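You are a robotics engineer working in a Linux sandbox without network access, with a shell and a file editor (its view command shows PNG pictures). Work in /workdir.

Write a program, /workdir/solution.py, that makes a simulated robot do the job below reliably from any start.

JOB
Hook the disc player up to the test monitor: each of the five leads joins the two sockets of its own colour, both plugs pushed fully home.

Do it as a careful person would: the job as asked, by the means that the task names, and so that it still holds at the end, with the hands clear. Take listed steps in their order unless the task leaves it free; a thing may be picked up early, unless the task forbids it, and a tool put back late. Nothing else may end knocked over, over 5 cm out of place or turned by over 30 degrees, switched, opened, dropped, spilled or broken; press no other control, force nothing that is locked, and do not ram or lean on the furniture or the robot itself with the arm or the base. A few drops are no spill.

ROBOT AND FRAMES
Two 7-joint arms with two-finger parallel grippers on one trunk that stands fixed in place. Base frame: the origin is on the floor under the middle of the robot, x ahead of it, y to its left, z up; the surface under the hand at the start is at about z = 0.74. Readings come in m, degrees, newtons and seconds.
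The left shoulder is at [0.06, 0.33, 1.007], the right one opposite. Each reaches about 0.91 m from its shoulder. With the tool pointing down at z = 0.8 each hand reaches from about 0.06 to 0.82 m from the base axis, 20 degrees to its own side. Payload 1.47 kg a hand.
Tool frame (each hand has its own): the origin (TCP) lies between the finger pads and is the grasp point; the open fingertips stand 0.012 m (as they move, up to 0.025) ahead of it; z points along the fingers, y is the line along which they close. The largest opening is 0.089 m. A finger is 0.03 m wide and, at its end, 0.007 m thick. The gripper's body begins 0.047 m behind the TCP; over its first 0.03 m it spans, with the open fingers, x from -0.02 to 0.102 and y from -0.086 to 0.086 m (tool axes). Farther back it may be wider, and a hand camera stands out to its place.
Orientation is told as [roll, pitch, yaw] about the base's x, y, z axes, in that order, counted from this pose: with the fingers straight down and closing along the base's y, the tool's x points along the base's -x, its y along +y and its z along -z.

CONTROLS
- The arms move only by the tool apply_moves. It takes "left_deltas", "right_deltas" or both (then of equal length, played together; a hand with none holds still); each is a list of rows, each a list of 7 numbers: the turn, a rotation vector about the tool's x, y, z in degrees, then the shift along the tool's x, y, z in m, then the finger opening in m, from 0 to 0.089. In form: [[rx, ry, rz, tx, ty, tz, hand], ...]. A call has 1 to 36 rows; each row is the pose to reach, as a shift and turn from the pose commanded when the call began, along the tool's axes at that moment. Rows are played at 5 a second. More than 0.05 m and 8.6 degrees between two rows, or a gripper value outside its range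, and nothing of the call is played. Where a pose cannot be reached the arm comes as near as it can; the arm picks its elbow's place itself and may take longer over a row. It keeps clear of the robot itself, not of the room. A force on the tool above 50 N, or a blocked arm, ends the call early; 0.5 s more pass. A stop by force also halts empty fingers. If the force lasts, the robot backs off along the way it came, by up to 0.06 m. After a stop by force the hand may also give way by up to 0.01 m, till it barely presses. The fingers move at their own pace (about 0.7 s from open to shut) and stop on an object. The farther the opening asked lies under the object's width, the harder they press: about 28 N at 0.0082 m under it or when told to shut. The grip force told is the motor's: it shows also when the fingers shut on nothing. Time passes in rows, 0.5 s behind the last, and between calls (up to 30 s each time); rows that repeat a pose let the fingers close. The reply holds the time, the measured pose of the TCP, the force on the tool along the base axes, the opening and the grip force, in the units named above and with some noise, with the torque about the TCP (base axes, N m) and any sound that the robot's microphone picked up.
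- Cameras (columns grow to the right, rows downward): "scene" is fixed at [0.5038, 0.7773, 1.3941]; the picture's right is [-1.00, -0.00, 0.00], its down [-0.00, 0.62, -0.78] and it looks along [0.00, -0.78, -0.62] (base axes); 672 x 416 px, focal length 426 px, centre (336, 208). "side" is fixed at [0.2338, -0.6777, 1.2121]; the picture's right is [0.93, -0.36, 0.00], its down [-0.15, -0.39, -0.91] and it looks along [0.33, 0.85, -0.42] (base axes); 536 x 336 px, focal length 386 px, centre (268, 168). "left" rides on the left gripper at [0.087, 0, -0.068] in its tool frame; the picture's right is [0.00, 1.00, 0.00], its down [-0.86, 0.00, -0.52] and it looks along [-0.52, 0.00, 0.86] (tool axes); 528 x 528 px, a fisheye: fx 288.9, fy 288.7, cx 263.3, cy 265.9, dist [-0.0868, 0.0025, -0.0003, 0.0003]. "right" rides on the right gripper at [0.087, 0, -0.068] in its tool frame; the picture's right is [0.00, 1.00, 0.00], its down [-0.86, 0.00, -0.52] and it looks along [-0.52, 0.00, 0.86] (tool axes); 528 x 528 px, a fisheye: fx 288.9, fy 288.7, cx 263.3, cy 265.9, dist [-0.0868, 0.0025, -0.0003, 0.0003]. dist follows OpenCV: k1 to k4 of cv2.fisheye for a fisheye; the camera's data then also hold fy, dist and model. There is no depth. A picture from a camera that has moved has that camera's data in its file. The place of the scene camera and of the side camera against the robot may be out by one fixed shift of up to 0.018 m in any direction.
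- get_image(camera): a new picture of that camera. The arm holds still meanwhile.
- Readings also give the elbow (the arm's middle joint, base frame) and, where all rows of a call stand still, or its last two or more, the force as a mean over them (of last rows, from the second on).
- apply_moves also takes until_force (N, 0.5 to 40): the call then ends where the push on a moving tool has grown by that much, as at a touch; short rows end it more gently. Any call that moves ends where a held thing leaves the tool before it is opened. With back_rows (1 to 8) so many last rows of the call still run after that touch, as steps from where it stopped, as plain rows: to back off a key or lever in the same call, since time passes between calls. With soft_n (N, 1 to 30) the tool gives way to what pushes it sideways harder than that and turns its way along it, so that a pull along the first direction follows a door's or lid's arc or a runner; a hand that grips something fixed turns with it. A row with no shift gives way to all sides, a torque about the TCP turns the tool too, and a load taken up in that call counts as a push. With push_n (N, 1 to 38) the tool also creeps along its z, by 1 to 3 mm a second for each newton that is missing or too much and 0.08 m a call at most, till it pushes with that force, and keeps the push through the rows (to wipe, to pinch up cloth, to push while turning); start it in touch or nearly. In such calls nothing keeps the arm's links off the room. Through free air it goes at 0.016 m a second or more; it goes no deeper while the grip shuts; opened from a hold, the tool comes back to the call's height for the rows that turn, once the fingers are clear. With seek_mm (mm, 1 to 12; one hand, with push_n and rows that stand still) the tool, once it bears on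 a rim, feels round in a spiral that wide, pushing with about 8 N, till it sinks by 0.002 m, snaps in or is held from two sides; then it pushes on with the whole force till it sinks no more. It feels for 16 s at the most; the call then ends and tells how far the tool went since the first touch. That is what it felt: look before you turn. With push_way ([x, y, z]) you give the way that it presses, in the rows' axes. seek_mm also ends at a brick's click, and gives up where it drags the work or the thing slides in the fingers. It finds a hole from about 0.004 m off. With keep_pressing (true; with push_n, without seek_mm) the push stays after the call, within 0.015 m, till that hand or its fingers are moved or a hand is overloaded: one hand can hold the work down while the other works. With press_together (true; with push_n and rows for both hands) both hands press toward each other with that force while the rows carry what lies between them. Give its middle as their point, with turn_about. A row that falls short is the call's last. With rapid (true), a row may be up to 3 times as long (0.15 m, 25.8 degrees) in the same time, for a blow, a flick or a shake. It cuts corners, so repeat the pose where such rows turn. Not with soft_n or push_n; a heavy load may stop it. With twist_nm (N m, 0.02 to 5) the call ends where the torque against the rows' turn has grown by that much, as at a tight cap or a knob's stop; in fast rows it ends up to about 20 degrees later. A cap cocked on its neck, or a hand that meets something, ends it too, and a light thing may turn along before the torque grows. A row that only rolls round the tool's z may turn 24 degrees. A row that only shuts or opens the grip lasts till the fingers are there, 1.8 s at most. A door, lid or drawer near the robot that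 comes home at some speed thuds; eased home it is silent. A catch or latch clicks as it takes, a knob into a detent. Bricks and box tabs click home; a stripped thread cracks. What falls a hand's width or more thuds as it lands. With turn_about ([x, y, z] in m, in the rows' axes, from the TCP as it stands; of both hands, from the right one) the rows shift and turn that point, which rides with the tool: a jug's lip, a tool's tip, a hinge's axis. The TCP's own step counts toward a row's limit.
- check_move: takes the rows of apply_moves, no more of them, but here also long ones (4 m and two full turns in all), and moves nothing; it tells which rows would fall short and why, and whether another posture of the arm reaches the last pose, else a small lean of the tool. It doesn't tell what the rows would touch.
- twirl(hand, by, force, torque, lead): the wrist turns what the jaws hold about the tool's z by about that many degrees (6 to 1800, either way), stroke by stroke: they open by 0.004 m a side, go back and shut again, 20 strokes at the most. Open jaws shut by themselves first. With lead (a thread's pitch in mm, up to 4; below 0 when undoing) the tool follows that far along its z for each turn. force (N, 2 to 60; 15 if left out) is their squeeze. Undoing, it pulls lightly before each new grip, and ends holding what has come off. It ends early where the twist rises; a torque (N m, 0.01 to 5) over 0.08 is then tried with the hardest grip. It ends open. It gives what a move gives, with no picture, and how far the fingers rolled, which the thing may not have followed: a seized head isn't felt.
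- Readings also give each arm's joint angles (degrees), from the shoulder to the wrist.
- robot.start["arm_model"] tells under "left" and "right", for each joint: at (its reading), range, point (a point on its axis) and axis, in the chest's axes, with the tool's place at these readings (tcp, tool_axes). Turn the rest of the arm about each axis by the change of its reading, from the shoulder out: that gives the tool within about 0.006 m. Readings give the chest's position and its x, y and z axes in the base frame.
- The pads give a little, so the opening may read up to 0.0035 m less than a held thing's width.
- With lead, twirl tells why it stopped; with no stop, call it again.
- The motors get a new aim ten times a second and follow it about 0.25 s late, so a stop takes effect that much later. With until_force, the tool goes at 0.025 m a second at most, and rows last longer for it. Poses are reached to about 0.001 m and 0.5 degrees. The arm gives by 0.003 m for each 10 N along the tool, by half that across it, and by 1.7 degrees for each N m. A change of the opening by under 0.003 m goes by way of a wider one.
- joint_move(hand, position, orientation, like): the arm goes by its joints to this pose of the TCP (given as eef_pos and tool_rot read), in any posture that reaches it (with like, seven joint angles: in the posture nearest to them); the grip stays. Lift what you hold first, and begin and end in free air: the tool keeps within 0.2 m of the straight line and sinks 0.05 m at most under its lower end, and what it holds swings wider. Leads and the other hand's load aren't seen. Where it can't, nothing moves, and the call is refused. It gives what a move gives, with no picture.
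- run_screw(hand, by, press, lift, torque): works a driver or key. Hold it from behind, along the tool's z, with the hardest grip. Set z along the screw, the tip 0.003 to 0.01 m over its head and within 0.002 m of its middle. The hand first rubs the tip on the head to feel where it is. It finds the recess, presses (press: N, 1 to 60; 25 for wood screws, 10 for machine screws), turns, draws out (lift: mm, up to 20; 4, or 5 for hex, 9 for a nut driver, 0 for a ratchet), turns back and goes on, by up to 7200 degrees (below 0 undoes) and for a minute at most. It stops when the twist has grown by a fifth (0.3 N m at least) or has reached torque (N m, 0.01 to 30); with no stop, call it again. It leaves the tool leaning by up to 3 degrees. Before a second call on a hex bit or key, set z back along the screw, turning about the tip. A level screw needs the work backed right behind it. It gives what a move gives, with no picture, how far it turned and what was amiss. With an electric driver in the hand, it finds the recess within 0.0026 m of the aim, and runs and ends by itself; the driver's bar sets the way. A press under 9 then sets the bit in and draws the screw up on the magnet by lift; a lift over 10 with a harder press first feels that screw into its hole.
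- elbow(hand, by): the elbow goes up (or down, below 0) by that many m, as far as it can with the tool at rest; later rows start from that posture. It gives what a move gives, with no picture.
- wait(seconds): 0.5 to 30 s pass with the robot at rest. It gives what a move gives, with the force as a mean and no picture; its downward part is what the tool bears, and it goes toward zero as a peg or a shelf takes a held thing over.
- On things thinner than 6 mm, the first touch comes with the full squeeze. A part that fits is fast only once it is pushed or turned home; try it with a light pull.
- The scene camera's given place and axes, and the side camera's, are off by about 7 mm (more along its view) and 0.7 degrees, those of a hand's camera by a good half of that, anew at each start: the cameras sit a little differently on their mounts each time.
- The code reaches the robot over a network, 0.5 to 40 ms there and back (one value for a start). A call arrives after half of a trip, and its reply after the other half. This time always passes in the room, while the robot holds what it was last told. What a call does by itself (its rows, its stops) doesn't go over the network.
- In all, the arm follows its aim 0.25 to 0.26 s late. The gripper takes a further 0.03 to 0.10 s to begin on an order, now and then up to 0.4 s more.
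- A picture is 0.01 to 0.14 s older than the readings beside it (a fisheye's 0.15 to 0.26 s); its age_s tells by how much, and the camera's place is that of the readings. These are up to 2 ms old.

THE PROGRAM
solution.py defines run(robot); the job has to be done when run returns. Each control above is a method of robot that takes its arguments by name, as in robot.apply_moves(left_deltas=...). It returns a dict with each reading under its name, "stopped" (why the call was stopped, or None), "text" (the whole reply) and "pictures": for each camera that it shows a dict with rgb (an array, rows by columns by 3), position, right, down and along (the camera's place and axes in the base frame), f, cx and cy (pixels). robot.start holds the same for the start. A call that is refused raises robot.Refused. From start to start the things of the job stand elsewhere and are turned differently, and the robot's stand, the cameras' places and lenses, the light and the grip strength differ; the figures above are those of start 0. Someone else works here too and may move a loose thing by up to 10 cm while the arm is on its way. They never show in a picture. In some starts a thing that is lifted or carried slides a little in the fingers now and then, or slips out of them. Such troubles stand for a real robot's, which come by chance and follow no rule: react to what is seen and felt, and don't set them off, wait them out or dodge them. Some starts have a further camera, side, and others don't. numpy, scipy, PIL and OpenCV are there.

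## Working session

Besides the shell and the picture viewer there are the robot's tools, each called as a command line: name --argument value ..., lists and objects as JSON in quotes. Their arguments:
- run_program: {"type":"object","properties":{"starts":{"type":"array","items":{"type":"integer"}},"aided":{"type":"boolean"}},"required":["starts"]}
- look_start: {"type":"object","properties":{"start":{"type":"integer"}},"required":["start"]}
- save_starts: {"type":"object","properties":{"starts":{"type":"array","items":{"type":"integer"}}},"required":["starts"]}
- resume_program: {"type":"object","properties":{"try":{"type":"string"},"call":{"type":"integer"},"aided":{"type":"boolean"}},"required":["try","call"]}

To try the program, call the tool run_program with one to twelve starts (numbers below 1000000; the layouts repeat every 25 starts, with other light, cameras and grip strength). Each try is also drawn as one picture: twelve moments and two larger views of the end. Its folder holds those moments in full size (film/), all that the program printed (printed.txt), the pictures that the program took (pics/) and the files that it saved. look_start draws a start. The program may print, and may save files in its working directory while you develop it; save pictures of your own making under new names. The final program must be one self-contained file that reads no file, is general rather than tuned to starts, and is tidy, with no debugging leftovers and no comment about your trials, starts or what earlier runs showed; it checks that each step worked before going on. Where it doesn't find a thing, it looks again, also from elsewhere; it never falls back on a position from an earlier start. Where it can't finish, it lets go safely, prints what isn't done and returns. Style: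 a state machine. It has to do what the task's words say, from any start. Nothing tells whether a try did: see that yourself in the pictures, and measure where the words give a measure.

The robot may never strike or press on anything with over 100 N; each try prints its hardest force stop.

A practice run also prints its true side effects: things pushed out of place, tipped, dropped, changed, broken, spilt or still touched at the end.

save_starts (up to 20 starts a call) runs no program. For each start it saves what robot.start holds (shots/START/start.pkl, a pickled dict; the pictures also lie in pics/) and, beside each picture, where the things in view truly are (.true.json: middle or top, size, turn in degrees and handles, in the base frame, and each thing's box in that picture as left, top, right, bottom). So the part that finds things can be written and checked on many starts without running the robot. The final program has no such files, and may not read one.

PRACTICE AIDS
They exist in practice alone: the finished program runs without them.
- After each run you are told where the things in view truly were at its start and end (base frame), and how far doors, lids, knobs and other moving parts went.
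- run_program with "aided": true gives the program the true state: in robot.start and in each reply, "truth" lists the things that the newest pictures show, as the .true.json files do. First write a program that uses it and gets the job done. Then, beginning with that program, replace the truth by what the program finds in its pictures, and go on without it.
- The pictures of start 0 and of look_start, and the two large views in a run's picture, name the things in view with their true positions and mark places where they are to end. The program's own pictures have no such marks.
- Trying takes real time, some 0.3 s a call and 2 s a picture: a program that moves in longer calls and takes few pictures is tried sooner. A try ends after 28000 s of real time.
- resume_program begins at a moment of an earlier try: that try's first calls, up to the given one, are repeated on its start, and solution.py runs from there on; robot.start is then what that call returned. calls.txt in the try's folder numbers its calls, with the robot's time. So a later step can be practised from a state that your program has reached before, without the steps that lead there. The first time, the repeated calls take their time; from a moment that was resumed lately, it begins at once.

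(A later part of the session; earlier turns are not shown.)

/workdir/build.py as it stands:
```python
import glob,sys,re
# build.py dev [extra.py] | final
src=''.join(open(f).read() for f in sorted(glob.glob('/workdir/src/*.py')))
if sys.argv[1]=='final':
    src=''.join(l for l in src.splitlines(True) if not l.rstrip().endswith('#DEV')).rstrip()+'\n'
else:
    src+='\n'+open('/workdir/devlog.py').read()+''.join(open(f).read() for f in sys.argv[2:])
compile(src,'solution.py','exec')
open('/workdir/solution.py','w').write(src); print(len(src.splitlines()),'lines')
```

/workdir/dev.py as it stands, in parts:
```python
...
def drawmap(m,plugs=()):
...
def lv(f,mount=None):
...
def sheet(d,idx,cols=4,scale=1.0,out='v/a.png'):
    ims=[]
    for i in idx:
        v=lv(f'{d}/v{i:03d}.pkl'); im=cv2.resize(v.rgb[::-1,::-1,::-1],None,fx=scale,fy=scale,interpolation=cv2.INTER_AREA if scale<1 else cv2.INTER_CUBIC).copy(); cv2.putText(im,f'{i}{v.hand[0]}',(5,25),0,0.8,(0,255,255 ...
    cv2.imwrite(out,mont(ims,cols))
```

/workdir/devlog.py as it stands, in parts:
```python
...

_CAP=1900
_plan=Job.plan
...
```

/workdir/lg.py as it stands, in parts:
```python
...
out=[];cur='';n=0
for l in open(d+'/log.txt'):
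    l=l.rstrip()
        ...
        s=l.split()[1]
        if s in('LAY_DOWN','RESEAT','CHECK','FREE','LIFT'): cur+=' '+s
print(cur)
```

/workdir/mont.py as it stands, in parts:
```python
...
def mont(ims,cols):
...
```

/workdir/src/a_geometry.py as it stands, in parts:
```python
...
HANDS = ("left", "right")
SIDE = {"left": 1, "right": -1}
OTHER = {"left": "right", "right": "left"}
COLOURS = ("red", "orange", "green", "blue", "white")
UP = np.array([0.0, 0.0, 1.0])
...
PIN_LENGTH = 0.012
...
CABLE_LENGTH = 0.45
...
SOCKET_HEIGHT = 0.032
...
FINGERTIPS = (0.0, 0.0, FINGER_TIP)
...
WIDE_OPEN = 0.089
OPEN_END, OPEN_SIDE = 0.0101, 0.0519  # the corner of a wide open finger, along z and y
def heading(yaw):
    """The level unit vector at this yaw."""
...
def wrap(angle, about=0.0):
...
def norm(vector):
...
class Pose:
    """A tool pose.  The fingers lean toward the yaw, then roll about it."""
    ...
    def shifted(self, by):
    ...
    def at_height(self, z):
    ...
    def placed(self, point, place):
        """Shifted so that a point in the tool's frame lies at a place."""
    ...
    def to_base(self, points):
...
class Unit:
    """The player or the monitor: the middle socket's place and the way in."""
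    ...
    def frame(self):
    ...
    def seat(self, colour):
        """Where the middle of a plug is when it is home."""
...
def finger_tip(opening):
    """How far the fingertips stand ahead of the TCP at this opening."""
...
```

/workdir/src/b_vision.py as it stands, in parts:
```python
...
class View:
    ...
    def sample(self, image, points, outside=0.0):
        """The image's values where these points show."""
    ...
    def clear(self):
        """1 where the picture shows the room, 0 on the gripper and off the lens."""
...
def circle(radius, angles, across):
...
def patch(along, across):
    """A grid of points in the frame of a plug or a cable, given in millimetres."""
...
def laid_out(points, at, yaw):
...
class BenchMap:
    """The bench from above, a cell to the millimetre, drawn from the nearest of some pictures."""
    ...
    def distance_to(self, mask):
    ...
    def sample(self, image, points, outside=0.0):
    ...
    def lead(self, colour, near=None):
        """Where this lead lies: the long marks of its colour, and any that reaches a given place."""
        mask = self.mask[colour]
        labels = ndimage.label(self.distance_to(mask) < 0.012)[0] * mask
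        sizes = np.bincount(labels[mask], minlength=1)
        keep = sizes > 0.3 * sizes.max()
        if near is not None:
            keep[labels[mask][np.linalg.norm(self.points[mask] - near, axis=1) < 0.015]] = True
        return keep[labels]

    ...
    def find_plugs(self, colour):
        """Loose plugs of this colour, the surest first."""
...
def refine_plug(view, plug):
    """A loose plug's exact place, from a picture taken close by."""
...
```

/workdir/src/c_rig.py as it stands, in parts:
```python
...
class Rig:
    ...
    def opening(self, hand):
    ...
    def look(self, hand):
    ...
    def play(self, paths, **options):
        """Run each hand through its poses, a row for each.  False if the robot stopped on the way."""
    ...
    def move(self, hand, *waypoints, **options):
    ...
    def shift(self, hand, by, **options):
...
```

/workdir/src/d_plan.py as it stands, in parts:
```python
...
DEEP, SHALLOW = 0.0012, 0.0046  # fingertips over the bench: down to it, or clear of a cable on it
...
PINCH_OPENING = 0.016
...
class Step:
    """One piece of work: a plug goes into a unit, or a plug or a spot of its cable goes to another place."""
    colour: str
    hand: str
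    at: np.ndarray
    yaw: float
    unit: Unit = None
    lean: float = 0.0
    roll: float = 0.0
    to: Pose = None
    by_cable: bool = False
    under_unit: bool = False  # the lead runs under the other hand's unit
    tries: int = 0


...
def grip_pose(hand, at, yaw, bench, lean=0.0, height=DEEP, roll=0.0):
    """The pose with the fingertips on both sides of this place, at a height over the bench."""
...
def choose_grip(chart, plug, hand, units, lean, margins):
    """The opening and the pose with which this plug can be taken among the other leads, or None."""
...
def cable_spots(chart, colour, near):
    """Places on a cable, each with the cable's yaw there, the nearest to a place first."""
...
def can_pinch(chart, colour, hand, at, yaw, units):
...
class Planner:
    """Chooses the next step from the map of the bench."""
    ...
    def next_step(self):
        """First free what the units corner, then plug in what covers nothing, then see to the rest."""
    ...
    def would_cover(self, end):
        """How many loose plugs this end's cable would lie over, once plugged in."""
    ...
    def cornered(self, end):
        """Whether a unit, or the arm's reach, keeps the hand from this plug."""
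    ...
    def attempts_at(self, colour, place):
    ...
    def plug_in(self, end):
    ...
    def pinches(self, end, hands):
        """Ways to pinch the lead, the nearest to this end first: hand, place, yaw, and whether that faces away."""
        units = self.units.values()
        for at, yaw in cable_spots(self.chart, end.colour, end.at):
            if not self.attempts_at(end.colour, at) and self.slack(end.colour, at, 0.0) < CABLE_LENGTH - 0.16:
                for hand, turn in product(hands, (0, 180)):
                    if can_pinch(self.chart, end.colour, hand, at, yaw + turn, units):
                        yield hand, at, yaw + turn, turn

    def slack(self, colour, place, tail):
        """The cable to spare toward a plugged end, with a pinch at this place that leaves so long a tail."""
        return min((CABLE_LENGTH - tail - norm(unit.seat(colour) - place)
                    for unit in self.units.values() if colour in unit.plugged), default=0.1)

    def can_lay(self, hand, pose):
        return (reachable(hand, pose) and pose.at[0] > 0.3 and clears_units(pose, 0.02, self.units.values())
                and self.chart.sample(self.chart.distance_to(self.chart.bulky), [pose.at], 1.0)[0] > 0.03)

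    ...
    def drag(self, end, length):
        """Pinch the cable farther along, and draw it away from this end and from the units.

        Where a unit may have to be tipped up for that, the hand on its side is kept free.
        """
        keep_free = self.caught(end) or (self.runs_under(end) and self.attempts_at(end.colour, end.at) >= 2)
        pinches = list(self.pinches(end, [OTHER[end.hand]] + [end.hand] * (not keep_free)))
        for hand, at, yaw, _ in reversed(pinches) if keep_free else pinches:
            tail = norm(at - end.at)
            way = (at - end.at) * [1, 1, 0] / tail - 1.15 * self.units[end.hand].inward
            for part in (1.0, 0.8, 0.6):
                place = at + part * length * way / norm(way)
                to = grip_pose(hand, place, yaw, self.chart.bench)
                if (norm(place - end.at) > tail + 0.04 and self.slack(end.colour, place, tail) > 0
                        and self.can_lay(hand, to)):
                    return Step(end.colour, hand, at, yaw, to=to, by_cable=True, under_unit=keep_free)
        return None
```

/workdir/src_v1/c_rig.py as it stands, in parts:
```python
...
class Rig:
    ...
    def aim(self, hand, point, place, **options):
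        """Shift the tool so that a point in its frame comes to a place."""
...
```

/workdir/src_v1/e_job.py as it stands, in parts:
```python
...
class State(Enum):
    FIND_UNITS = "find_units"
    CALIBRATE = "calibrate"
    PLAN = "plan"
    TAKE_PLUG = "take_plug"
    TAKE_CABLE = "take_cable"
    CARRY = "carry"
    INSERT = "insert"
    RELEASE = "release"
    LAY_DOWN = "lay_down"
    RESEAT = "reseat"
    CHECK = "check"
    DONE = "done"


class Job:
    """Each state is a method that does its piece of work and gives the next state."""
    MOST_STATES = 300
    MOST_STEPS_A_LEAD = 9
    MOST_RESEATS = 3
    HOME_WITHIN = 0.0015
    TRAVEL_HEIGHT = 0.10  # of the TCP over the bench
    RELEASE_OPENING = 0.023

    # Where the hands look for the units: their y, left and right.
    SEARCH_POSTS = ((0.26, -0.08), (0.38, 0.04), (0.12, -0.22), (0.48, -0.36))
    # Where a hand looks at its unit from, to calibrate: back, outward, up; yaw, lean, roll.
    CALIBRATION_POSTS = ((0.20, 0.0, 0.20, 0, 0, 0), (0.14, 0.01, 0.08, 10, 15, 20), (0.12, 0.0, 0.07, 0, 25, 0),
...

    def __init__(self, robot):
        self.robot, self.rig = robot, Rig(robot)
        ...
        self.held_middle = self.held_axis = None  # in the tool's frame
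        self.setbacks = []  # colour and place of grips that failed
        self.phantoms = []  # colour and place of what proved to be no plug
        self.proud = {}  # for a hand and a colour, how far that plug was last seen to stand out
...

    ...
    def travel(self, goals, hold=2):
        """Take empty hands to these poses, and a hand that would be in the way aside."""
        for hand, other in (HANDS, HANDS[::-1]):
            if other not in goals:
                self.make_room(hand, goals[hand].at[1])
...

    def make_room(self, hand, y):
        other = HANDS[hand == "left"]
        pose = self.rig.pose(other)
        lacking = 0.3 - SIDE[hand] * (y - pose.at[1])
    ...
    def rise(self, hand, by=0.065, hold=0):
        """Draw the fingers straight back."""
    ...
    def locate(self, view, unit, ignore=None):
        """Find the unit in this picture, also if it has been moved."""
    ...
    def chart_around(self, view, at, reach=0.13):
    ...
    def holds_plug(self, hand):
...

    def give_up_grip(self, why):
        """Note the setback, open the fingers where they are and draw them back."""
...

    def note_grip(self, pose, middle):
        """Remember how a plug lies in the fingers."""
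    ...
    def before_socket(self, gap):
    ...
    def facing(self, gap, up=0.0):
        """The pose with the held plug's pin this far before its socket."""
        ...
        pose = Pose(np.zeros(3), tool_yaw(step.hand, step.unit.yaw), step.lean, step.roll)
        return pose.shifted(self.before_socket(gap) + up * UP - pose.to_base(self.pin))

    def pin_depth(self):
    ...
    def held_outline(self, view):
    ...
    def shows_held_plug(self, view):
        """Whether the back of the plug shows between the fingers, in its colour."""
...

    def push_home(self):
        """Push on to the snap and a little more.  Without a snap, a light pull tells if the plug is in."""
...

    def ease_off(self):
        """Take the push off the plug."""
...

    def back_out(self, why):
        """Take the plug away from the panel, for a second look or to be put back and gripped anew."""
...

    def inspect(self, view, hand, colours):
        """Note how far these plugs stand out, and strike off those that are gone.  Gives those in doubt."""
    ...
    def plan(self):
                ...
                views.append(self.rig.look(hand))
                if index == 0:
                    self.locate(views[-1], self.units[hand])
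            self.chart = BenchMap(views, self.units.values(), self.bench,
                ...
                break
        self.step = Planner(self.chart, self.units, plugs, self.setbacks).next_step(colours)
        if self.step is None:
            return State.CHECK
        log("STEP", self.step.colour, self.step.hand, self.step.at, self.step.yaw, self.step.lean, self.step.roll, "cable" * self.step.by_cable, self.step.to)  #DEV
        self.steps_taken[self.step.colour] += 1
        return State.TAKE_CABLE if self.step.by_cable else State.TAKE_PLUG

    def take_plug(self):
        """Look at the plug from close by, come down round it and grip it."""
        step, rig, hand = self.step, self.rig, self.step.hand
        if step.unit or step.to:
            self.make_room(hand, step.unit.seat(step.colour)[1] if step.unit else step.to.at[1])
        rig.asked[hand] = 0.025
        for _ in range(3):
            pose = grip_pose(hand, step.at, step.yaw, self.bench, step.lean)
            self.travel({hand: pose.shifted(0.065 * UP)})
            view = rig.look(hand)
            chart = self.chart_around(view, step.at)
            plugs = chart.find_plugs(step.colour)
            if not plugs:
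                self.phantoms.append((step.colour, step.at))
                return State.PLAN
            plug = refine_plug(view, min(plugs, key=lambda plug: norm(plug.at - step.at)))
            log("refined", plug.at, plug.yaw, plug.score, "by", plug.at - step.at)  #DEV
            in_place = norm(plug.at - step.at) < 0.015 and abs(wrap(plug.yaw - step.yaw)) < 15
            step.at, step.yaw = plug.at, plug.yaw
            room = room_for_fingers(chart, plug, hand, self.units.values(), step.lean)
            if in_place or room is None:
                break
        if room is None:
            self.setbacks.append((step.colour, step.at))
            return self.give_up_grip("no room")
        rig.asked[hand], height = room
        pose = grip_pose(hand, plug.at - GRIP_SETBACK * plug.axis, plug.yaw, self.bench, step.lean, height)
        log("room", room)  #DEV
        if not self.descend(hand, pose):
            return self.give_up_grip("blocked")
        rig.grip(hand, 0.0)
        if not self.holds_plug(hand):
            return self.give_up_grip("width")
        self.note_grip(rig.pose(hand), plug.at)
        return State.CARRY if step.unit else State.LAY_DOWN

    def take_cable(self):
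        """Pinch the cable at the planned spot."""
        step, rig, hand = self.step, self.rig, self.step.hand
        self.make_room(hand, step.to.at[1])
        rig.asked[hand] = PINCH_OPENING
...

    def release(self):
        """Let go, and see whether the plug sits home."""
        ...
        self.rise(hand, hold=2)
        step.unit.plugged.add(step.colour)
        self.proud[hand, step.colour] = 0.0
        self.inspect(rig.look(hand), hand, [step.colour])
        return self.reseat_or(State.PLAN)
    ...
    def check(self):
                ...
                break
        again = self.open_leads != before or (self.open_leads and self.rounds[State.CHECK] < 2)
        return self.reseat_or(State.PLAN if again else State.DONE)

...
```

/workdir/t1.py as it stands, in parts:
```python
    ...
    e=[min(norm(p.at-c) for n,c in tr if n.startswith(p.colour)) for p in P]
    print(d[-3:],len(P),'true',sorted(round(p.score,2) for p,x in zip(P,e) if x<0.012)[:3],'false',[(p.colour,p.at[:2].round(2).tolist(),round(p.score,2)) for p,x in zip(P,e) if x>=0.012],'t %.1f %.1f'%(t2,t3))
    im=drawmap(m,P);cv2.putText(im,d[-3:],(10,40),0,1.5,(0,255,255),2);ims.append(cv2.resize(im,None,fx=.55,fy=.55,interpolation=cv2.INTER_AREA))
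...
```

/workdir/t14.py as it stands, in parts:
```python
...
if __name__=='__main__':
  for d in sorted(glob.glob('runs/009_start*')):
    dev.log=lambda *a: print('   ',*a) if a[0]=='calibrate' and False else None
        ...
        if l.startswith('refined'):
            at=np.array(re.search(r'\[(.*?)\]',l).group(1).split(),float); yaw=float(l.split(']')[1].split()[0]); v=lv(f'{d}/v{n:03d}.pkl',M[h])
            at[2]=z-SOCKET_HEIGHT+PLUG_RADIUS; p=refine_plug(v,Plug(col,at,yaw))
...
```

```bash
cd /workdir && python3 - <<'EOF'
def sub(f,a,b):
    s=open(f).read(); assert s.count(a)==1,(f,a,s.count(a)); open(f,'w').write(s.replace(a,b))
def swap(f,start,end,new):
    s=open(f).read(); i=s.index(start); j=s.index(end,i); open(f,'w').write(s[:i]+new+s[j:])
E='/workdir/src/e_job.py'; D='/workdir/src/d_plan.py'
sub(D,'''            if not self.attempts_at(end.colour, at) and self.slack(end.colour, at, 0.0) < CABLE_LENGTH - 0.16:
''','''            if not self.attempts_at(end.colour, at) and all(span > 0.16 for span in self.spans(end.colour, at)):
''')
swap(D,'    def slack(self','    def can_lay','''    def spans(self, colour, place):
        """How far a place is from the end of this lead that is plugged in, if one is."""
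        return [norm(unit.seat(colour) - place) for unit in self.units.values() if colour in unit.plugged]

''')
sub(D,'''                if (norm(place - end.at) > tail + 0.04 and self.slack(end.colour, place, tail) > 0
                        and self.can_lay(hand, to)):''','''                if (norm(place - end.at) > tail + 0.04 and self.can_lay(hand, to)
                        and all(span + tail < CABLE_LENGTH for span in self.spans(end.colour, place))):''')
sub(D,'''    tries: int = 0
''','''    taken_at: Pose = None
    tries: int = 0
''')
sub(E,'''    RESEAT = "reseat"
''','''    TIP_UNIT = "tip_unit"
    RESEAT = "reseat"
''')
sub(E,'MOST_STEPS_A_LEAD = 9','MOST_STEPS_A_LEAD = 14')
sub(E,'''    RELEASE_OPENING = 0.023
''','''    RELEASE_OPENING = 0.023
    SNAG_FORCE = 5  # N: a carried lead that pulls this hard is caught
''')
sub(E,'''        self.setbacks = []  # colour and place of grips that failed
''','''        self.attempts = []  # colour and place of each grip since a plug last went home
''')
sub(E,'''        other = HANDS[hand == "left"]
''','''        other = OTHER[hand]
''')
sub(E,'''        for hand, other in (HANDS, HANDS[::-1]):
            if other not in goals:''','''        for hand in goals:
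            if OTHER[hand] not in goals:''')
swap(E,'    def give_up_grip','    def note_grip','''    def give_up_grip(self):
        """Open the fingers where they are and draw them back."""
        hand = self.step.hand
        if self.rig.asked[hand] == 0:
            self.rig.grip(hand, 0.02)
        self.rise(hand)
        return State.PLAN

    def descend(self, hand, pose):
        """Bring the open fingers down to a pose, or onto a cable just over it.  False if more is in the way."""
        rig, place = self.rig, pose.to_base(FINGERTIPS)
        above = np.r_[place[:2], max(place[2], self.bench + SHALLOW) + 0.001]
        if not (rig.move(hand, pose.shifted(0.04 * UP), step=0.02)
                and rig.aim(hand, FINGERTIPS, place + 0.02 * UP, step=0.005, until_force=6)
                and rig.aim(hand, FINGERTIPS, above, step=0.004, until_force=6)):
            return False
        rig.aim(hand, FINGERTIPS, place, step=0.003, hold=2)
        if rig.force(hand)[2] > 3:
            rig.shift(hand, 0.0003 * rig.force(hand)[2] * UP)
        return True

''')
sub(E,'''        return pose.shifted(self.before_socket(gap) + up * UP - pose.to_base(self.pin))''','''        return pose.placed(self.pin, self.before_socket(gap) + up * UP)''')
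swap(E,'    def push_home','    def ease_off','''    def enter_hole(self):
        """Push the pin in gently, then a little harder, and last feel round for the hole.  False if it stays out."""
        rig, hand, inward = self.rig, self.step.hand, self.step.unit.inward
        for force, feel in ((7, False), (10, False), (7, True)):
            if feel:
                pose = rig.pose(hand)
                rig.play({hand: [pose] * 3}, push_n=force, push_way=(inward @ pose.axes).tolist(), seek_mm=5)
                log("NOTE sought", (rig.pose(hand).to_base(self.pin) - self.before_socket(0)) @ self.step.unit.frame.T * 1000)  #DEV
            if self.pin_depth() < self.ENTERED:
                rig.shift(hand, (PIN_LENGTH - 0.001 - self.pin_depth()) * inward, step=0.001, until_force=force)
            log("pushed", (rig.pose(hand).to_base(self.pin) - self.before_socket(0)) @ self.step.unit.frame.T * 1000)  #DEV
            if self.pin_depth() >= self.ENTERED or not self.holds_plug(hand):
                return self.holds_plug(hand)
        return False

    def push_home(self):
        """Push on to the snap and a little more.  Without a snap, a light pull tells if the plug is in."""
        rig, hand, inward = self.rig, self.step.hand, self.step.unit.inward
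        for _ in range(4):
            if rig.snapped or -rig.force(hand) @ inward > 25:
                break
            rig.shift(hand, 0.004 * inward, step=0.001)
        if not rig.snapped:
            self.ease_off()
            rig.shift(hand, -0.002 * inward, step=0.001, hold=2)
            log("NOTE no snap", rig.force(hand))  #DEV
            if rig.force(hand) @ inward < 2.5:
                return False
            rig.shift(hand, 0.004 * inward, step=0.001)
        rig.shift(hand, 0.0025 * inward, step=0.001)
        log("home", self.pin_depth(), rig.force(hand))  #DEV
        return True

''')
swap(E,'    def back_out','    def inspect','''    def back_out(self, then):
        """Take the plug away from the panel."""
        step = self.step
        self.rig.move(step.hand, self.rig.pose(step.hand).shifted(-0.02 * step.unit.inward), self.facing(0.03, 0.05),
                      step=0.02)
        step.tries += 1
        return then if self.holds_plug(step.hand) else self.give_up_grip()

    def bring(self, goal):
        """Take what the hand holds to just over a pose on the bench.  False if the lead catches on the way."""
        hand = self.step.hand
        now = self.rig.pose(hand)
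        height = max(now.at[2], self.bench + 0.055)
        return self.rig.move(hand, now.at_height(height), goal.at_height(height), step=0.02,
                             until_force=self.SNAG_FORCE)

''')
sub(E,'''    HOME_WITHIN = 0.0015
''','''    ENTERED = 0.004  # a pin this deep has found its hole
    HOME_WITHIN = 0.0015
''')
sub(E,'''Planner(self.chart, self.units, plugs, self.setbacks).next_step(colours)''','''Planner(self.chart, self.units, plugs, self.attempts).next_step()''')
sub(E,'''"cable" * self.step.by_cable, self.step.to)  #DEV
''','''"cable" * self.step.by_cable, self.step.to and ("Plug array", self.step.to.at[:2].round(3).tolist(), round(self.step.to.yaw), "score"))  #DEV
        self.attempts.append((self.step.colour, self.step.at))
''')
swap(E,'    def take_plug','    def release','''    def take_plug(self):
        """Look at the plug from close by, come down round it and grip it."""
        step, rig, hand = self.step, self.rig, self.step.hand
        self.make_room(hand, step.unit.seat(step.colour)[1] if step.unit else step.to.at[1])
        rig.asked[hand] = 0.025
        for _ in range(3):
            self.travel({hand: grip_pose(hand, step.at, step.yaw, self.bench, step.lean).shifted(0.065 * UP)})
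            view = rig.look(hand)
            chart = self.chart_around(view, step.at)
            plugs = chart.find_plugs(step.colour)
            if not plugs:
                log("NOTE phantom")  #DEV
                self.phantoms.append((step.colour, step.at))
                return State.PLAN
            plug = refine_plug(view, min(plugs, key=lambda plug: norm(plug.at - step.at)))
            log("refined", plug.at, plug.yaw, plug.score, "by", plug.at - step.at)  #DEV
            in_place = norm(plug.at - step.at) < 0.015 and abs(wrap(plug.yaw - step.yaw)) < 15
            step.at, step.yaw = plug.at, plug.yaw
            grip = choose_grip(chart, plug, hand, self.units.values(), step.lean, (0.002, -0.001))
            if in_place or grip is None:
                break
        if grip is None:
            self.attempts.append((step.colour, step.at))
            return self.give_up_grip()
        rig.asked[hand], pose = grip
        log("room", (grip[0], round(pose.to_base(FINGERTIPS)[2] - self.bench, 4), pose.roll))  #DEV
        if not self.descend(hand, pose):
            return self.give_up_grip()
        rig.grip(hand, 0.0)
        if not self.holds_plug(hand):
            return self.give_up_grip()
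        step.taken_at = rig.pose(hand)
        self.note_grip(step.taken_at, plug.at)
        return State.CARRY if step.unit else State.LAY_DOWN

    def take_cable(self):
        """Pinch the cable at the planned spot."""
        step, rig, hand = self.step, self.rig, self.step.hand
        self.make_room(hand, step.to.at[1])
        rig.asked[hand] = PINCH_OPENING
        self.travel({hand: grip_pose(hand, step.at, step.yaw, self.bench).shifted(0.065 * UP)})
        chart = self.chart_around(rig.look(hand), step.at, 0.06)
        spots = [(at, step.yaw + wrap(2 * (yaw - step.yaw)) / 2) for at, yaw in cable_spots(chart, step.colour, step.at)]
        spots = [(at, yaw) for at, yaw in spots if norm(at - step.at) < 0.025
                 and can_pinch(chart, step.colour, hand, at, yaw, self.units.values())]
        if not spots or not self.descend(hand, grip_pose(hand, *spots[0], self.bench, height=0.0)):
            return self.give_up_grip()
        rig.grip(hand, 0.0)
        return State.LAY_DOWN if self.holds_cable(hand) else self.give_up_grip()

    def lay_down(self):
        """Put the held plug or cable on the planned place, or back where it was taken."""
        step, rig, hand = self.step, self.rig, self.step.hand
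        goal = step.to or step.taken_at
        if not self.bring(goal) and step.under_unit and self.holds_cable(hand) and step.tries < 2:
            return State.TIP_UNIT
        if self.holds_plug(hand) or self.holds_cable(hand):
            rig.move(hand, rig.pose(hand).at_height(goal.at[2]), step=0.005, until_force=4)
        return self.give_up_grip()

    def tip_unit(self):
        """Tip up a unit's front on one finger, while the other hand draws the caught lead out from under it."""
        step, rig, hand = self.step, self.rig, OTHER[self.step.hand]
        unit, side = self.units[hand], SIDE[hand]
        step.tries += 1
        leads = np.any(list(self.chart.mask.values()), axis=0)
        edge = min((unit.centre + side * aside * unit.frame[1] - SOCKET_HEIGHT * UP for aside in (0.105, 0.08, 0.055)),
                   key=lambda at: self.chart.sample(leads, laid_out(patch(range(-30, 0, 2), range(-18, 19, 3)),
                                                                    at, unit.yaw)).sum())
        toe = (0, side * OPEN_SIDE, finger_tip(WIDE_OPEN))
        pose = Pose(np.zeros(3), unit.yaw + side * 90, 0, -side * 45).placed(toe, edge - 0.012 * unit.inward)
        lift = 0.02 * UP + 0.004 * unit.inward
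        rig.asked[hand] = WIDE_OPEN
        rig.move(hand, *self.way(hand, pose.shifted(0.03 * UP)))
        rig.move(hand, pose.shifted(0.006 * UP), step=0.005, until_force=4)
        rig.shift(hand, -0.01 * UP, step=0.001, until_force=3)
        rig.shift(hand, 0.0007 * UP)
        rig.shift(hand, 0.016 * unit.inward, step=0.001, until_force=3)
        rig.shift(hand, lift, step=0.002, hold=3)
        log("NOTE lifted", rig.force(hand))  #DEV
        rig.look(hand); rig.look(step.hand)  #DEV
        if rig.force(hand)[2] < -2:
            self.bring(step.to)
        rig.look(hand); rig.look(step.hand)  #DEV
        rig.shift(hand, -lift, step=0.001)
        rig.shift(hand, -0.012 * unit.inward + 0.002 * UP, step=0.004)
        self.rise(hand)
        return State.LAY_DOWN

    def carry(self):
        """Bring the plug over its socket, and look where the unit stands now."""
        step, rig, hand = self.step, self.rig, self.step.hand
        now = rig.pose(hand)
        lifted = now.shifted(0.05 * UP - 0.012 * heading(now.yaw))
        way = [] if step.tries else [now.shifted(0.015 * UP), lifted, self.facing(0.07, 0.06)]
        for gap, up in ((0.015, 0.07), (0.0, 0.10), (0.022, 0.055), (0.015, 0.07)):
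            arrived = rig.move(hand, *way, self.facing(gap, up), step=0.025, hold=2, until_force=self.SNAG_FORCE)
            if not self.holds_plug(hand):
                return self.give_up_grip()
            view, before, way = rig.look(hand), step.unit.centre, []
            if not arrived or not self.shows_held_plug(view):
                break
            if self.locate(view, step.unit, self.held_outline(view)) and norm(step.unit.centre - before) < 0.01:
                log("unit", step.unit.centre, step.unit.yaw, "by", step.unit.centre - before)  #DEV
                return State.INSERT
        return State.LAY_DOWN

    def insert(self):
        """Line the pin up with the hole, feel it go in, and push until the plug snaps home."""
        step, rig, hand = self.step, self.rig, self.step.hand
        rig.snapped = False
        rig.move(hand, self.facing(0.018, 0.025), step=0.02)
        if not rig.move(hand, self.facing(0.014), step=0.005, until_force=8):
            return self.back_out(State.LAY_DOWN if step.tries else State.CARRY)
        for gap in (0.0105, 0.007):
            rig.aim(hand, self.pin, self.before_socket(gap), step=0.004)
        log("aimed", (rig.pose(hand).to_base(self.pin) - self.before_socket(0)) @ self.step.unit.frame.T * 1000)  #DEV
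        if self.enter_hole() and self.push_home():
            return State.RELEASE
        return self.back_out(State.LAY_DOWN)

''')
sub(E,'''    def give_up_grip(self):''','''    def holds_cable(self, hand):
        return 0.001 < self.rig.opening(hand) < 0.007

    def give_up_grip(self):''')
sub(E,'''        step.unit.plugged.add(step.colour)
''','''        step.unit.plugged.add(step.colour)
        self.attempts.clear()
''')
sub(E,'''        again = self.open_leads != before or (self.open_leads and self.rounds[State.CHECK] < 2)
''','''        self.attempts.clear()
        self.phantoms.clear()
        again = self.open_leads != before or (self.open_leads and self.rounds[State.CHECK] < 4)
''')
s=open('/workdir/devlog.py').read()
s=s.replace("_CAP=1900","""import sys as _sys
def _traced(name,tag):
    f=getattr(Job,name)
    def g(s,*a):
        fr=_sys._getframe(1); k=fr.f_code.co_name
        if k!='lay_down': log(tag,'%s+%d'%(k,fr.f_lineno-fr.f_code.co_firstlineno))
        return f(s,*a)
    setattr(Job,name,g)
_traced('give_up_grip','GIVE UP'); _traced('back_out','BACK OUT')
_CAP=2600""").replace(">620",">900")
open('/workdir/devlog.py','w').write(s)
sub('/workdir/lg.py',"'FREE','LIFT'","'TIP_UNIT'")
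EOF
cat > t17.py <<'EOF'
# relocation test
from dev import *
import re,collections
log=lambda *a:None
rng=np.random.default_rng(0); res=collections.defaultdict(collections.Counter)
for d in sorted(glob.glob('runs/009_start'+sys.argv[1])):
    st=None
    for l in open(d+'/log.txt'):
        if l.startswith('STATE'): st=l.split()[1]
        if 'VIEW' in l and st in('PLAN','CARRY','RELEASE','CHECK') and rng.random()<float(sys.argv[2]):
            n=int(l.split()[2]); v=lv(f'{d}/v{n:03d}.pkl'); u=v.units[HANDS.index(v.hand)]
            for kind in ('still','moved'):
                w=Unit(u.centre+(kind=='moved')*heading(rng.uniform(0,360))*rng.uniform(0.02,0.09),u.yaw+(kind=='moved')*rng.uniform(-10,10),u.colours,u.has_screen,u.plugged)
                ok=Job.locate(None,v,w); e=norm(w.centre-u.centre)
                r='fail' if not ok else 'ok' if e<0.007 else 'FALSE'
                res[st,kind,min(len(u.plugged)//2,2)*2][r]+=1
                if r=='FALSE': print(d[-7:],n,st,kind,u.plugged,(w.centre-u.centre).round(3))
for k in sorted(res): print(k,dict(res[k]))
EOF
time python3 t17.py '[234][027]' 0.6
```

```text
unit moved [ 0.75909325 -0.17870897  0.77273269] [ 0.70643333 -0.14572233  0.77273269]
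unit moved [0.69766624 0.11598132 0.77273269] [0.68450886 0.1340668  0.77273269]
unit moved [0.66506505 0.14433204 0.77273269] [0.68417571 0.13398069 0.77273269]
unit moved [0.64405164 0.07858787 0.77273269] [0.68443326 0.13377672 0.77273269]
unit moved [ 0.6234233  -0.13848005  0.77273269] [ 0.70626896 -0.14581985  0.77273269]
unit moved [ 0.68138282 -0.10554817  0.77273269] [ 0.70560273 -0.14594183  0.77273269]
unit moved [ 0.71410418 -0.18170318  0.77273269] [ 0.70537277 -0.14636451  0.77273269]
unit moved [0.69485551 0.09882718 0.77273269] [0.68419617 0.13334267 0.77273269]
unit moved [ 0.68517649 -0.08243728  0.77273269] [ 0.70674736 -0.14553244  0.77273269]
unit moved [ 0.62473361 -0.11412671  0.77273269] [ 0.7054591  -0.1458848   0.77273269]
unit moved [0.61344519 0.15144409 0.77273269] [0.68428865 0.13351577 0.77273269]
unit moved [ 0.68485515 -0.22860128  0.77273269] [ 0.70671522 -0.14563663  0.77273269]
unit moved [ 0.75917648 -0.07512759  0.77273269] [ 0.70685968 -0.14570965  0.77273269]
unit moved [0.67788698 0.19082444 0.77273269] [0.68397807 0.13352055 0.77273269]
unit moved [ 0.70292722 -0.16651617  0.77273269] [ 0.70597875 -0.14612113  0.77273269]
unit moved [ 0.74628249 -0.12818883  0.77273269] [ 0.70571486 -0.14593395  0.77273269]
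unit not located
unit not located
unit moved [0.67252977 0.18095651 0.77273269] [0.68396803 0.134106   0.77273269]
unit moved [ 0.73530696 -0.10755579  0.77273269] [ 0.70735482 -0.14585237  0.77273269]
unit moved [0.73007909 0.13707436 0.77273269] [0.6852763  0.13444736 0.77273269]
unit not located
unit moved [0.70086391 0.11638702 0.77273269] [0.68517825 0.13485322 0.77273269]
unit moved [ 0.69336878 -0.10961934  0.77273269] [ 0.70735039 -0.14581105  0.77273269]
unit moved [ 0.73898391 -0.07165717  0.77273269] [ 0.70585592 -0.14582102  0.77273269]
unit moved [ 0.73109412 -0.10442747  0.77273269] [ 0.70578686 -0.14589575  0.77273269]
unit moved [ 0.67981713 -0.14975467  0.77273269] [ 0.70552413 -0.14648809  0.77273269]
unit moved [0.64971452 0.11188435 0.77273269] [0.68533112 0.13434944 0.77273269]
unit moved [0.73503563 0.15880104 0.77273269] [0.68514325 0.13467791 0.77273269]
unit moved [0.72572175 0.15962675 0.77273269] [0.6877798  0.1341106  0.77273269]
unit moved [0.70528814 0.15216171 0.77273269] [0.68791972 0.13434351 0.77273269]
unit moved [ 0.68969924 -0.03285626  0.77186715] [0.70230617 0.01859753 0.77186715]
unit moved [0.61326749 0.02486943 0.77186715] [0.70180629 0.01856483 0.77186715]
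unit moved [0.7231923  0.00549252 0.77186715] [0.7021944  0.01880671 0.77186715]
unit moved [0.6528059  0.02332195 0.77186715] [0.70408241 0.01756285 0.77186715]
unit moved [0.67083806 0.08564972 0.77186715] [0.70284246 0.01777761 0.77186715]
unit moved [0.67171987 0.31257578 0.77186715] [0.6886093  0.30149974 0.77186715]
unit moved [0.71616341 0.26013993 0.77186715] [0.68820395 0.30149072 0.77186715]
unit moved [0.7339149  0.24908773 0.77186715] [0.68937429 0.30137977 0.77186715]
unit moved [0.63991051 0.3086384  0.77186715] [0.68806801 0.30154566 0.77186715]
unit moved [0.72509822 0.22751477 0.77186715] [0.69045119 0.29918482 0.77186715]
unit moved [0.61508886 0.28374683 0.77186715] [0.69147668 0.2998513  0.77186715]
unit moved [0.64525376 0.04137124 0.77186715] [0.70181248 0.01831661 0.77186715]
unit moved [0.60891262 0.30765938 0.77186715] [0.69159853 0.29944009 0.77186715]
unit moved [0.66078441 0.09397553 0.77186715] [0.70310629 0.01745858 0.77186715]
unit moved [ 0.71749175 -0.03976055  0.77186715] [0.70233438 0.01734717 0.77186715]
unit moved [0.65367078 0.24977526 0.77186715] [0.69164707 0.29945234 0.77186715]
unit moved [0.7295258  0.0032217  0.77186715] [0.7018425  0.01802266 0.77186715]
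unit moved [0.68338263 0.04816387 0.77186715] [0.70244151 0.01775074 0.77186715]
unit moved [0.75185238 0.30626271 0.77186715] [0.69185655 0.29957213 0.77186715]
unit moved [0.69123208 0.23456252 0.77186715] [0.69137423 0.29954586 0.77186715]
unit moved [0.72392041 0.30802607 0.77186715] [0.69119544 0.29925849 0.77186715]
unit moved [0.61520007 0.31535377 0.77186715] [0.69234168 0.29912475 0.77186715]
unit moved [0.66458223 0.32000566 0.77186715] [0.69092677 0.29921855 0.77186715]
unit moved [0.68384492 0.37705716 0.77186715] [0.69139681 0.29895396 0.77186715]
unit moved [0.69139955 0.29895496 0.77186715] [0.69271901 0.29930931 0.77186715]
unit moved [0.61213634 0.25884607 0.77186715] [0.69271085 0.29933786 0.77186715]
unit not located
unit moved [0.67040054 0.24137615 0.77186715] [0.69166493 0.2989217  0.77186715]
unit moved [0.66851675 0.23423846 0.77186715] [0.69179789 0.29927801 0.77186715]
unit moved [ 0.71273771 -0.05796141  0.77229059] [ 0.71311988 -0.08851481  0.77229059]
unit moved [0.67151145 0.21448301 0.77229059] [0.69521767 0.19378977 0.77229059]
unit moved [0.66905364 0.17309783 0.77229059] [0.6954637  0.19416032 0.77229059]
unit moved [0.66376309 0.18362428 0.77229059] [0.69555299 0.19403621 0.77229059]
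unit moved [ 0.66314457 -0.11513781  0.77229059] [ 0.7148001  -0.08884026  0.77229059]
unit moved [ 0.69132523 -0.05371762  0.77229059] [ 0.71397991 -0.08841122  0.77229059]
unit moved [0.70968269 0.17238882 0.77229059] [0.69583899 0.19356221 0.77229059]
unit moved [ 0.79517926 -0.10343014  0.77229059] [ 0.71443409 -0.08896756  0.77229059]
unit moved [0.7420355  0.17321281 0.77229059] [0.69572481 0.19375909 0.77229059]
unit not located
unit not located
unit moved [0.70783462 0.11686122 0.77229059] [0.69624169 0.19382247 0.77229059]
unit not located
unit moved [ 0.73766576 -0.05717789  0.77229059] [ 0.71453345 -0.08940164  0.77229059]
unit moved [ 0.70193121 -0.05545791  0.77229059] [ 0.7148412  -0.08912659  0.77229059]
unit moved [0.63798483 0.16761426 0.77229059] [0.69617331 0.1939953  0.77229059]
unit not located
unit not located
unit moved [0.67433946 0.22165415 0.77229059] [0.69572534 0.19406636 0.77229059]
unit not located
unit moved [0.68176568 0.17211909 0.77229059] [0.69691706 0.19410015 0.77229059]
unit moved [0.74336249 0.170618   0.77229059] [0.69580503 0.19396778 0.77229059]
unit not located
unit moved [0.66208647 0.26903771 0.77229059] [0.69682682 0.19480931 0.77229059]
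unit not located
unit not located
unit moved [ 0.75085289 -0.05493746  0.77229059] [ 0.71407927 -0.08911325  0.77229059]
unit moved [0.69533719 0.12716035 0.77229059] [0.69587751 0.19386967 0.77229059]
unit moved [ 0.69736955 -0.13078576  0.77229059] [ 0.71454168 -0.08888873  0.77229059]
('CARRY', 'moved', 0) {'ok': 8}
('CARRY', 'moved', 2) {'ok': 8}
('CARRY', 'moved', 4) {'ok': 2}
('CARRY', 'still', 0) {'ok': 8}
('CARRY', 'still', 2) {'ok': 8}
('CARRY', 'still', 4) {'ok': 2}
('CHECK', 'moved', 4) {'ok': 4}
('CHECK', 'still', 4) {'ok': 4}
('PLAN', 'moved', 0) {'ok': 14}
('PLAN', 'moved', 2) {'ok': 16, 'fail': 3}
('PLAN', 'moved', 4) {'ok': 5, 'fail': 3}
('PLAN', 'still', 0) {'ok': 14}
('PLAN', 'still', 2) {'ok': 17, 'fail': 2}
('PLAN', 'still', 4) {'fail': 5, 'ok': 3}
('RELEASE', 'moved', 0) {'ok': 4}
('RELEASE', 'moved', 2) {'ok': 6}
('RELEASE', 'moved', 4) {'ok': 8}
('RELEASE', 'still', 0) {'ok': 4}
('RELEASE', 'still', 2) {'ok': 6}
('RELEASE', 'still', 4) {'ok': 8}
real	0m36.511s
user	0m35.232s
sys	0m0.985s
```

```bash
cd /workdir && python3 - <<'EOF'
def sub(f,a,b):
    s=open(f).read(); assert s.count(a)==1,(f,a,s.count(a)); open(f,'w').write(s.replace(a,b))
sub('src/e_job.py','''                if index == 0:
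''','''                if index == 0 and len(self.units[hand].plugged) < 2:  # more plugs hide the sockets from here
''')
EOF
cat > t18.py <<'EOF'
# planner on saved lookouts: t18.py run:view ...
from dev import *
import dev
dev.log=lambda *a:None
ims=[]
for a in sys.argv[1:]:
    r,n=a.split(':'); n=n.split('-'); d=glob.glob('runs/'+r)[-1]
    idx=range(int(n[0])-1,int(n[-1])+1)
    vs=[lv(f'{d}/v{i:03d}.pkl') for i in idx]; U=dict(zip(HANDS,vs[-1].units)); mid=np.mean([u.centre for u in U.values()],0)
    t=time.time(); m=BenchMap(vs,U.values(),mid[2]-SOCKET_HEIGHT,mid-[0.45,0.56,0],mid+[0.14,0.56,0])
    P={c:m.find_plugs(c)[:sum(c not in u.plugged for u in U.values())] for c in COLOURS if any(c not in u.plugged for u in U.values())}
    t1=time.time(); pl=Planner(m,U,P,[]); s=pl.next_step()
    print(a,'%.1f %.1f'%(t1-t,time.time()-t1),' '.join(e.colour[0]+e.hand[0]+'?'*(e.plug is None)+'C'*bool(pl.cornered(e))+'H'*(not pl.plug_in(e))+'!'*pl.would_cover(e) for e in sorted(pl.ends,key=pl.rank)),'=>',s and (s.colour,s.hand,'cable'*s.by_cable,'UNDER'*s.under_unit))
    im=drawmap(m,[p for c in P for p in P[c]]); im[m.overhead[::-1,::-1]&~np.any(list(m.mask.values()),0)[::-1,::-1]]=(130,130,0)
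    px=lambda p:tuple((np.array(m.seen.shape)-1-(p[:2]-m.low)/m.CELL)[::-1].astype(int))
    if s:
        cv2.circle(im,px(s.at),12,(255,0,255),3)
        if s.to: cv2.arrowedLine(im,px(s.at),px(s.to.at),(255,0,255),2); cv2.line(im,px(s.to.at),px(s.to.at+0.04*heading(s.to.yaw)),(255,255,0),2)
    im=cv2.resize(im[40:520,60:-60],None,fx=0.5,fy=0.5,interpolation=cv2.INTER_AREA); cv2.putText(im,a,(5,20),0,0.6,(0,255,255),2); ims.append(im)
cv2.imwrite('v/a.png',mont(ims,3))
EOF
for r in 007_start3 007_start24 007_start21 008_start1; do grep -B3 -m1 "^plugs" runs/$r/log.txt | cut -c1-100 | grep VIEW | tail -1; done; python3 t18.py 009_start39:13 009_start39:16 009_start39:50 009_start36:12 009_start36:37 009_start36:43 009_start36:65-69 009_start25:13 009_start27:13 009_start42:13 008_start1:13 008_start10:13
```

```text
   #21 VIEW 13 right real 45
009_start39:13 2.6 1.6 bl!!! brCH gr gl!! ol or wr wl rr!! rl!! => ('blue', 'left', 'cable', '')
009_start39:16 1.6 0.3 br bl!!! gr gl!!! ol or wr wl rr! rl!!! => ('blue', 'right', '', '')
009_start39:50 1.6 0.3 brH bl!!! grH gl!!! wr wl! rr rl!!! => ('white', 'right', '', '')
009_start36:12 1.4 0.3 br bl!!! or ol wr wl!! rr rl!! gr gl!!!! => ('blue', 'right', '', '')
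009_start36:37 1.8 0.2 wlH! or olH gr gl!! => ('orange', 'right', '', '')
009_start36:43 2.2 0.2 wlH or olH! gr gl!! => ('orange', 'right', '', '')
009_start36:65-69 4.0 0.1 wlH gr gl! => ('green', 'right', '', '')
009_start25:13 1.3 0.3 bl br or ol gr gl! rl rr! wr wl => ('blue', 'left', '', '')
009_start27:13 1.3 0.2 bl br gr gl! or ol wl wr rr!!! rl => ('blue', 'left', '', '')
009_start42:13 1.4 0.2 or ol bl! br wr wl gr gl!! rl! rr! => ('orange', 'right', '', '')
008_start1:13 1.3 0.2 bl! br or ol gr gl! wl wr!! rr!! rl => ('blue', 'right', '', '')
008_start10:13 1.2 0.2 br! bl!! ol or gr gl!! wr wl rl! rr! => ('orange', 'left', '', '')
```

View /workdir/v/a.png

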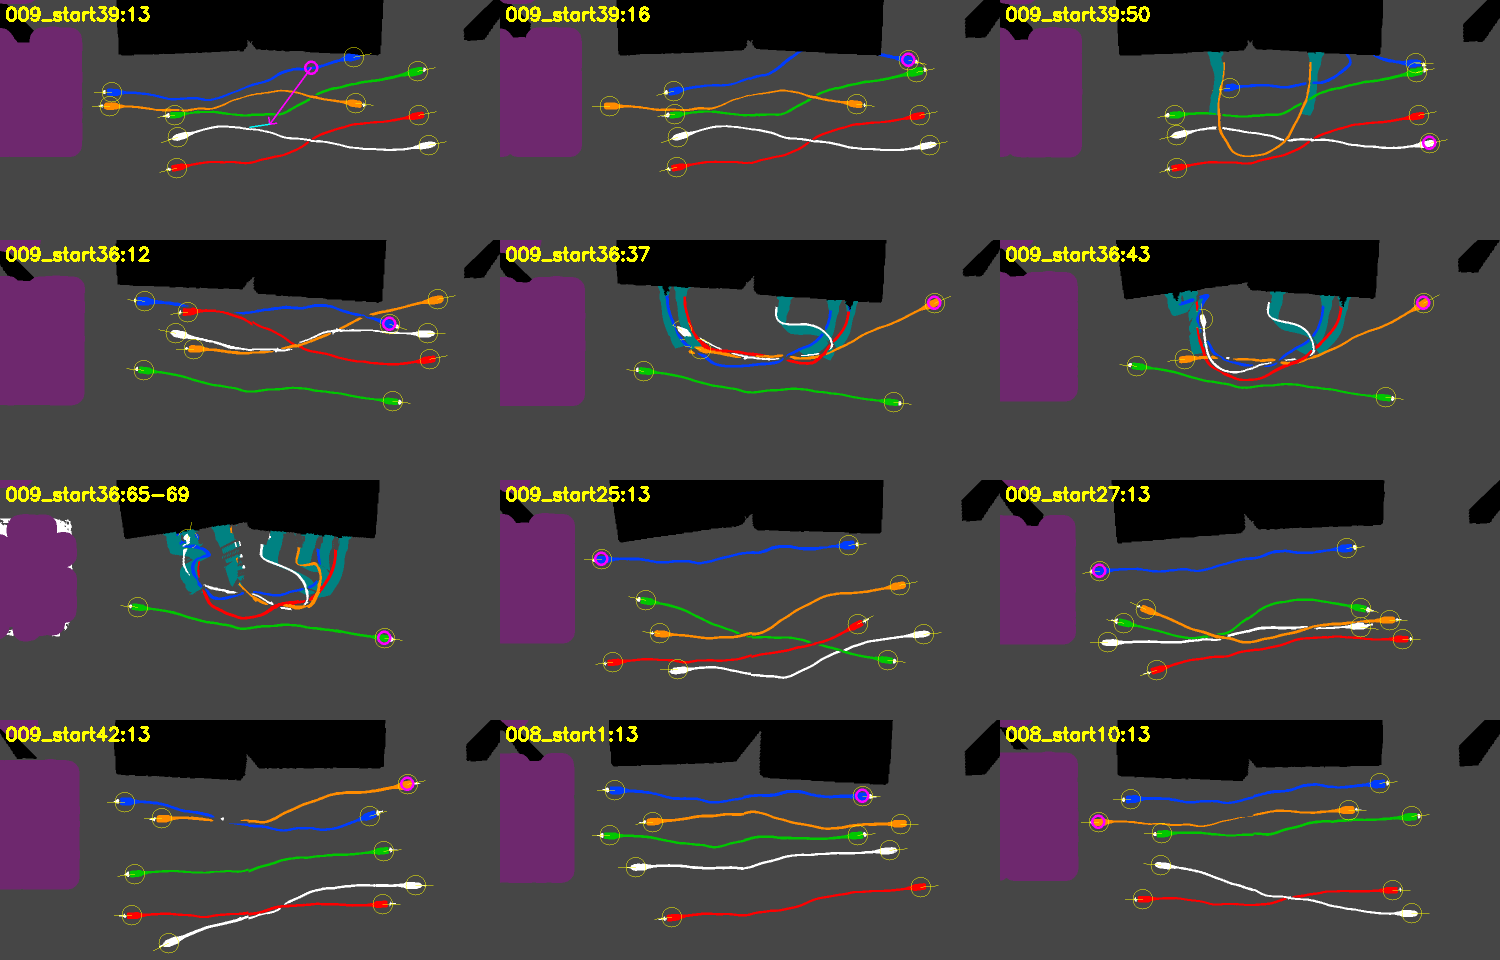

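```bash
cd /workdir && python3 - <<'EOF'
def sub(f,a,b):
    s=open(f).read(); assert s.count(a)==1,(f,a,s.count(a)); open(f,'w').write(s.replace(a,b))
sub('src/d_plan.py','''[OTHER[end.hand]] + [end.hand] * (not keep_free)))''','''[end.hand] * (not keep_free) + [OTHER[end.hand]]))''')
sub('src/b_vision.py','''        sizes = np.bincount(labels[mask], minlength=1)
''','''        sizes = np.bincount(labels[mask & (self.distance_to(self.bulky) > 0.03)], minlength=labels.max() + 1)
''')
EOF
python3 t18.py 009_start39:13 009_start36:65-69; python3 build.py dev
```

```text
009_start39:13 1.4 1.0 bl!!! brCH gr gl!! ol or wr wl rr!! rl!! => ('blue', 'right', 'cable', '')
009_start36:65-69 3.9 0.2 wlH gr gl! => ('green', 'right', '', '')
1624 lines
```

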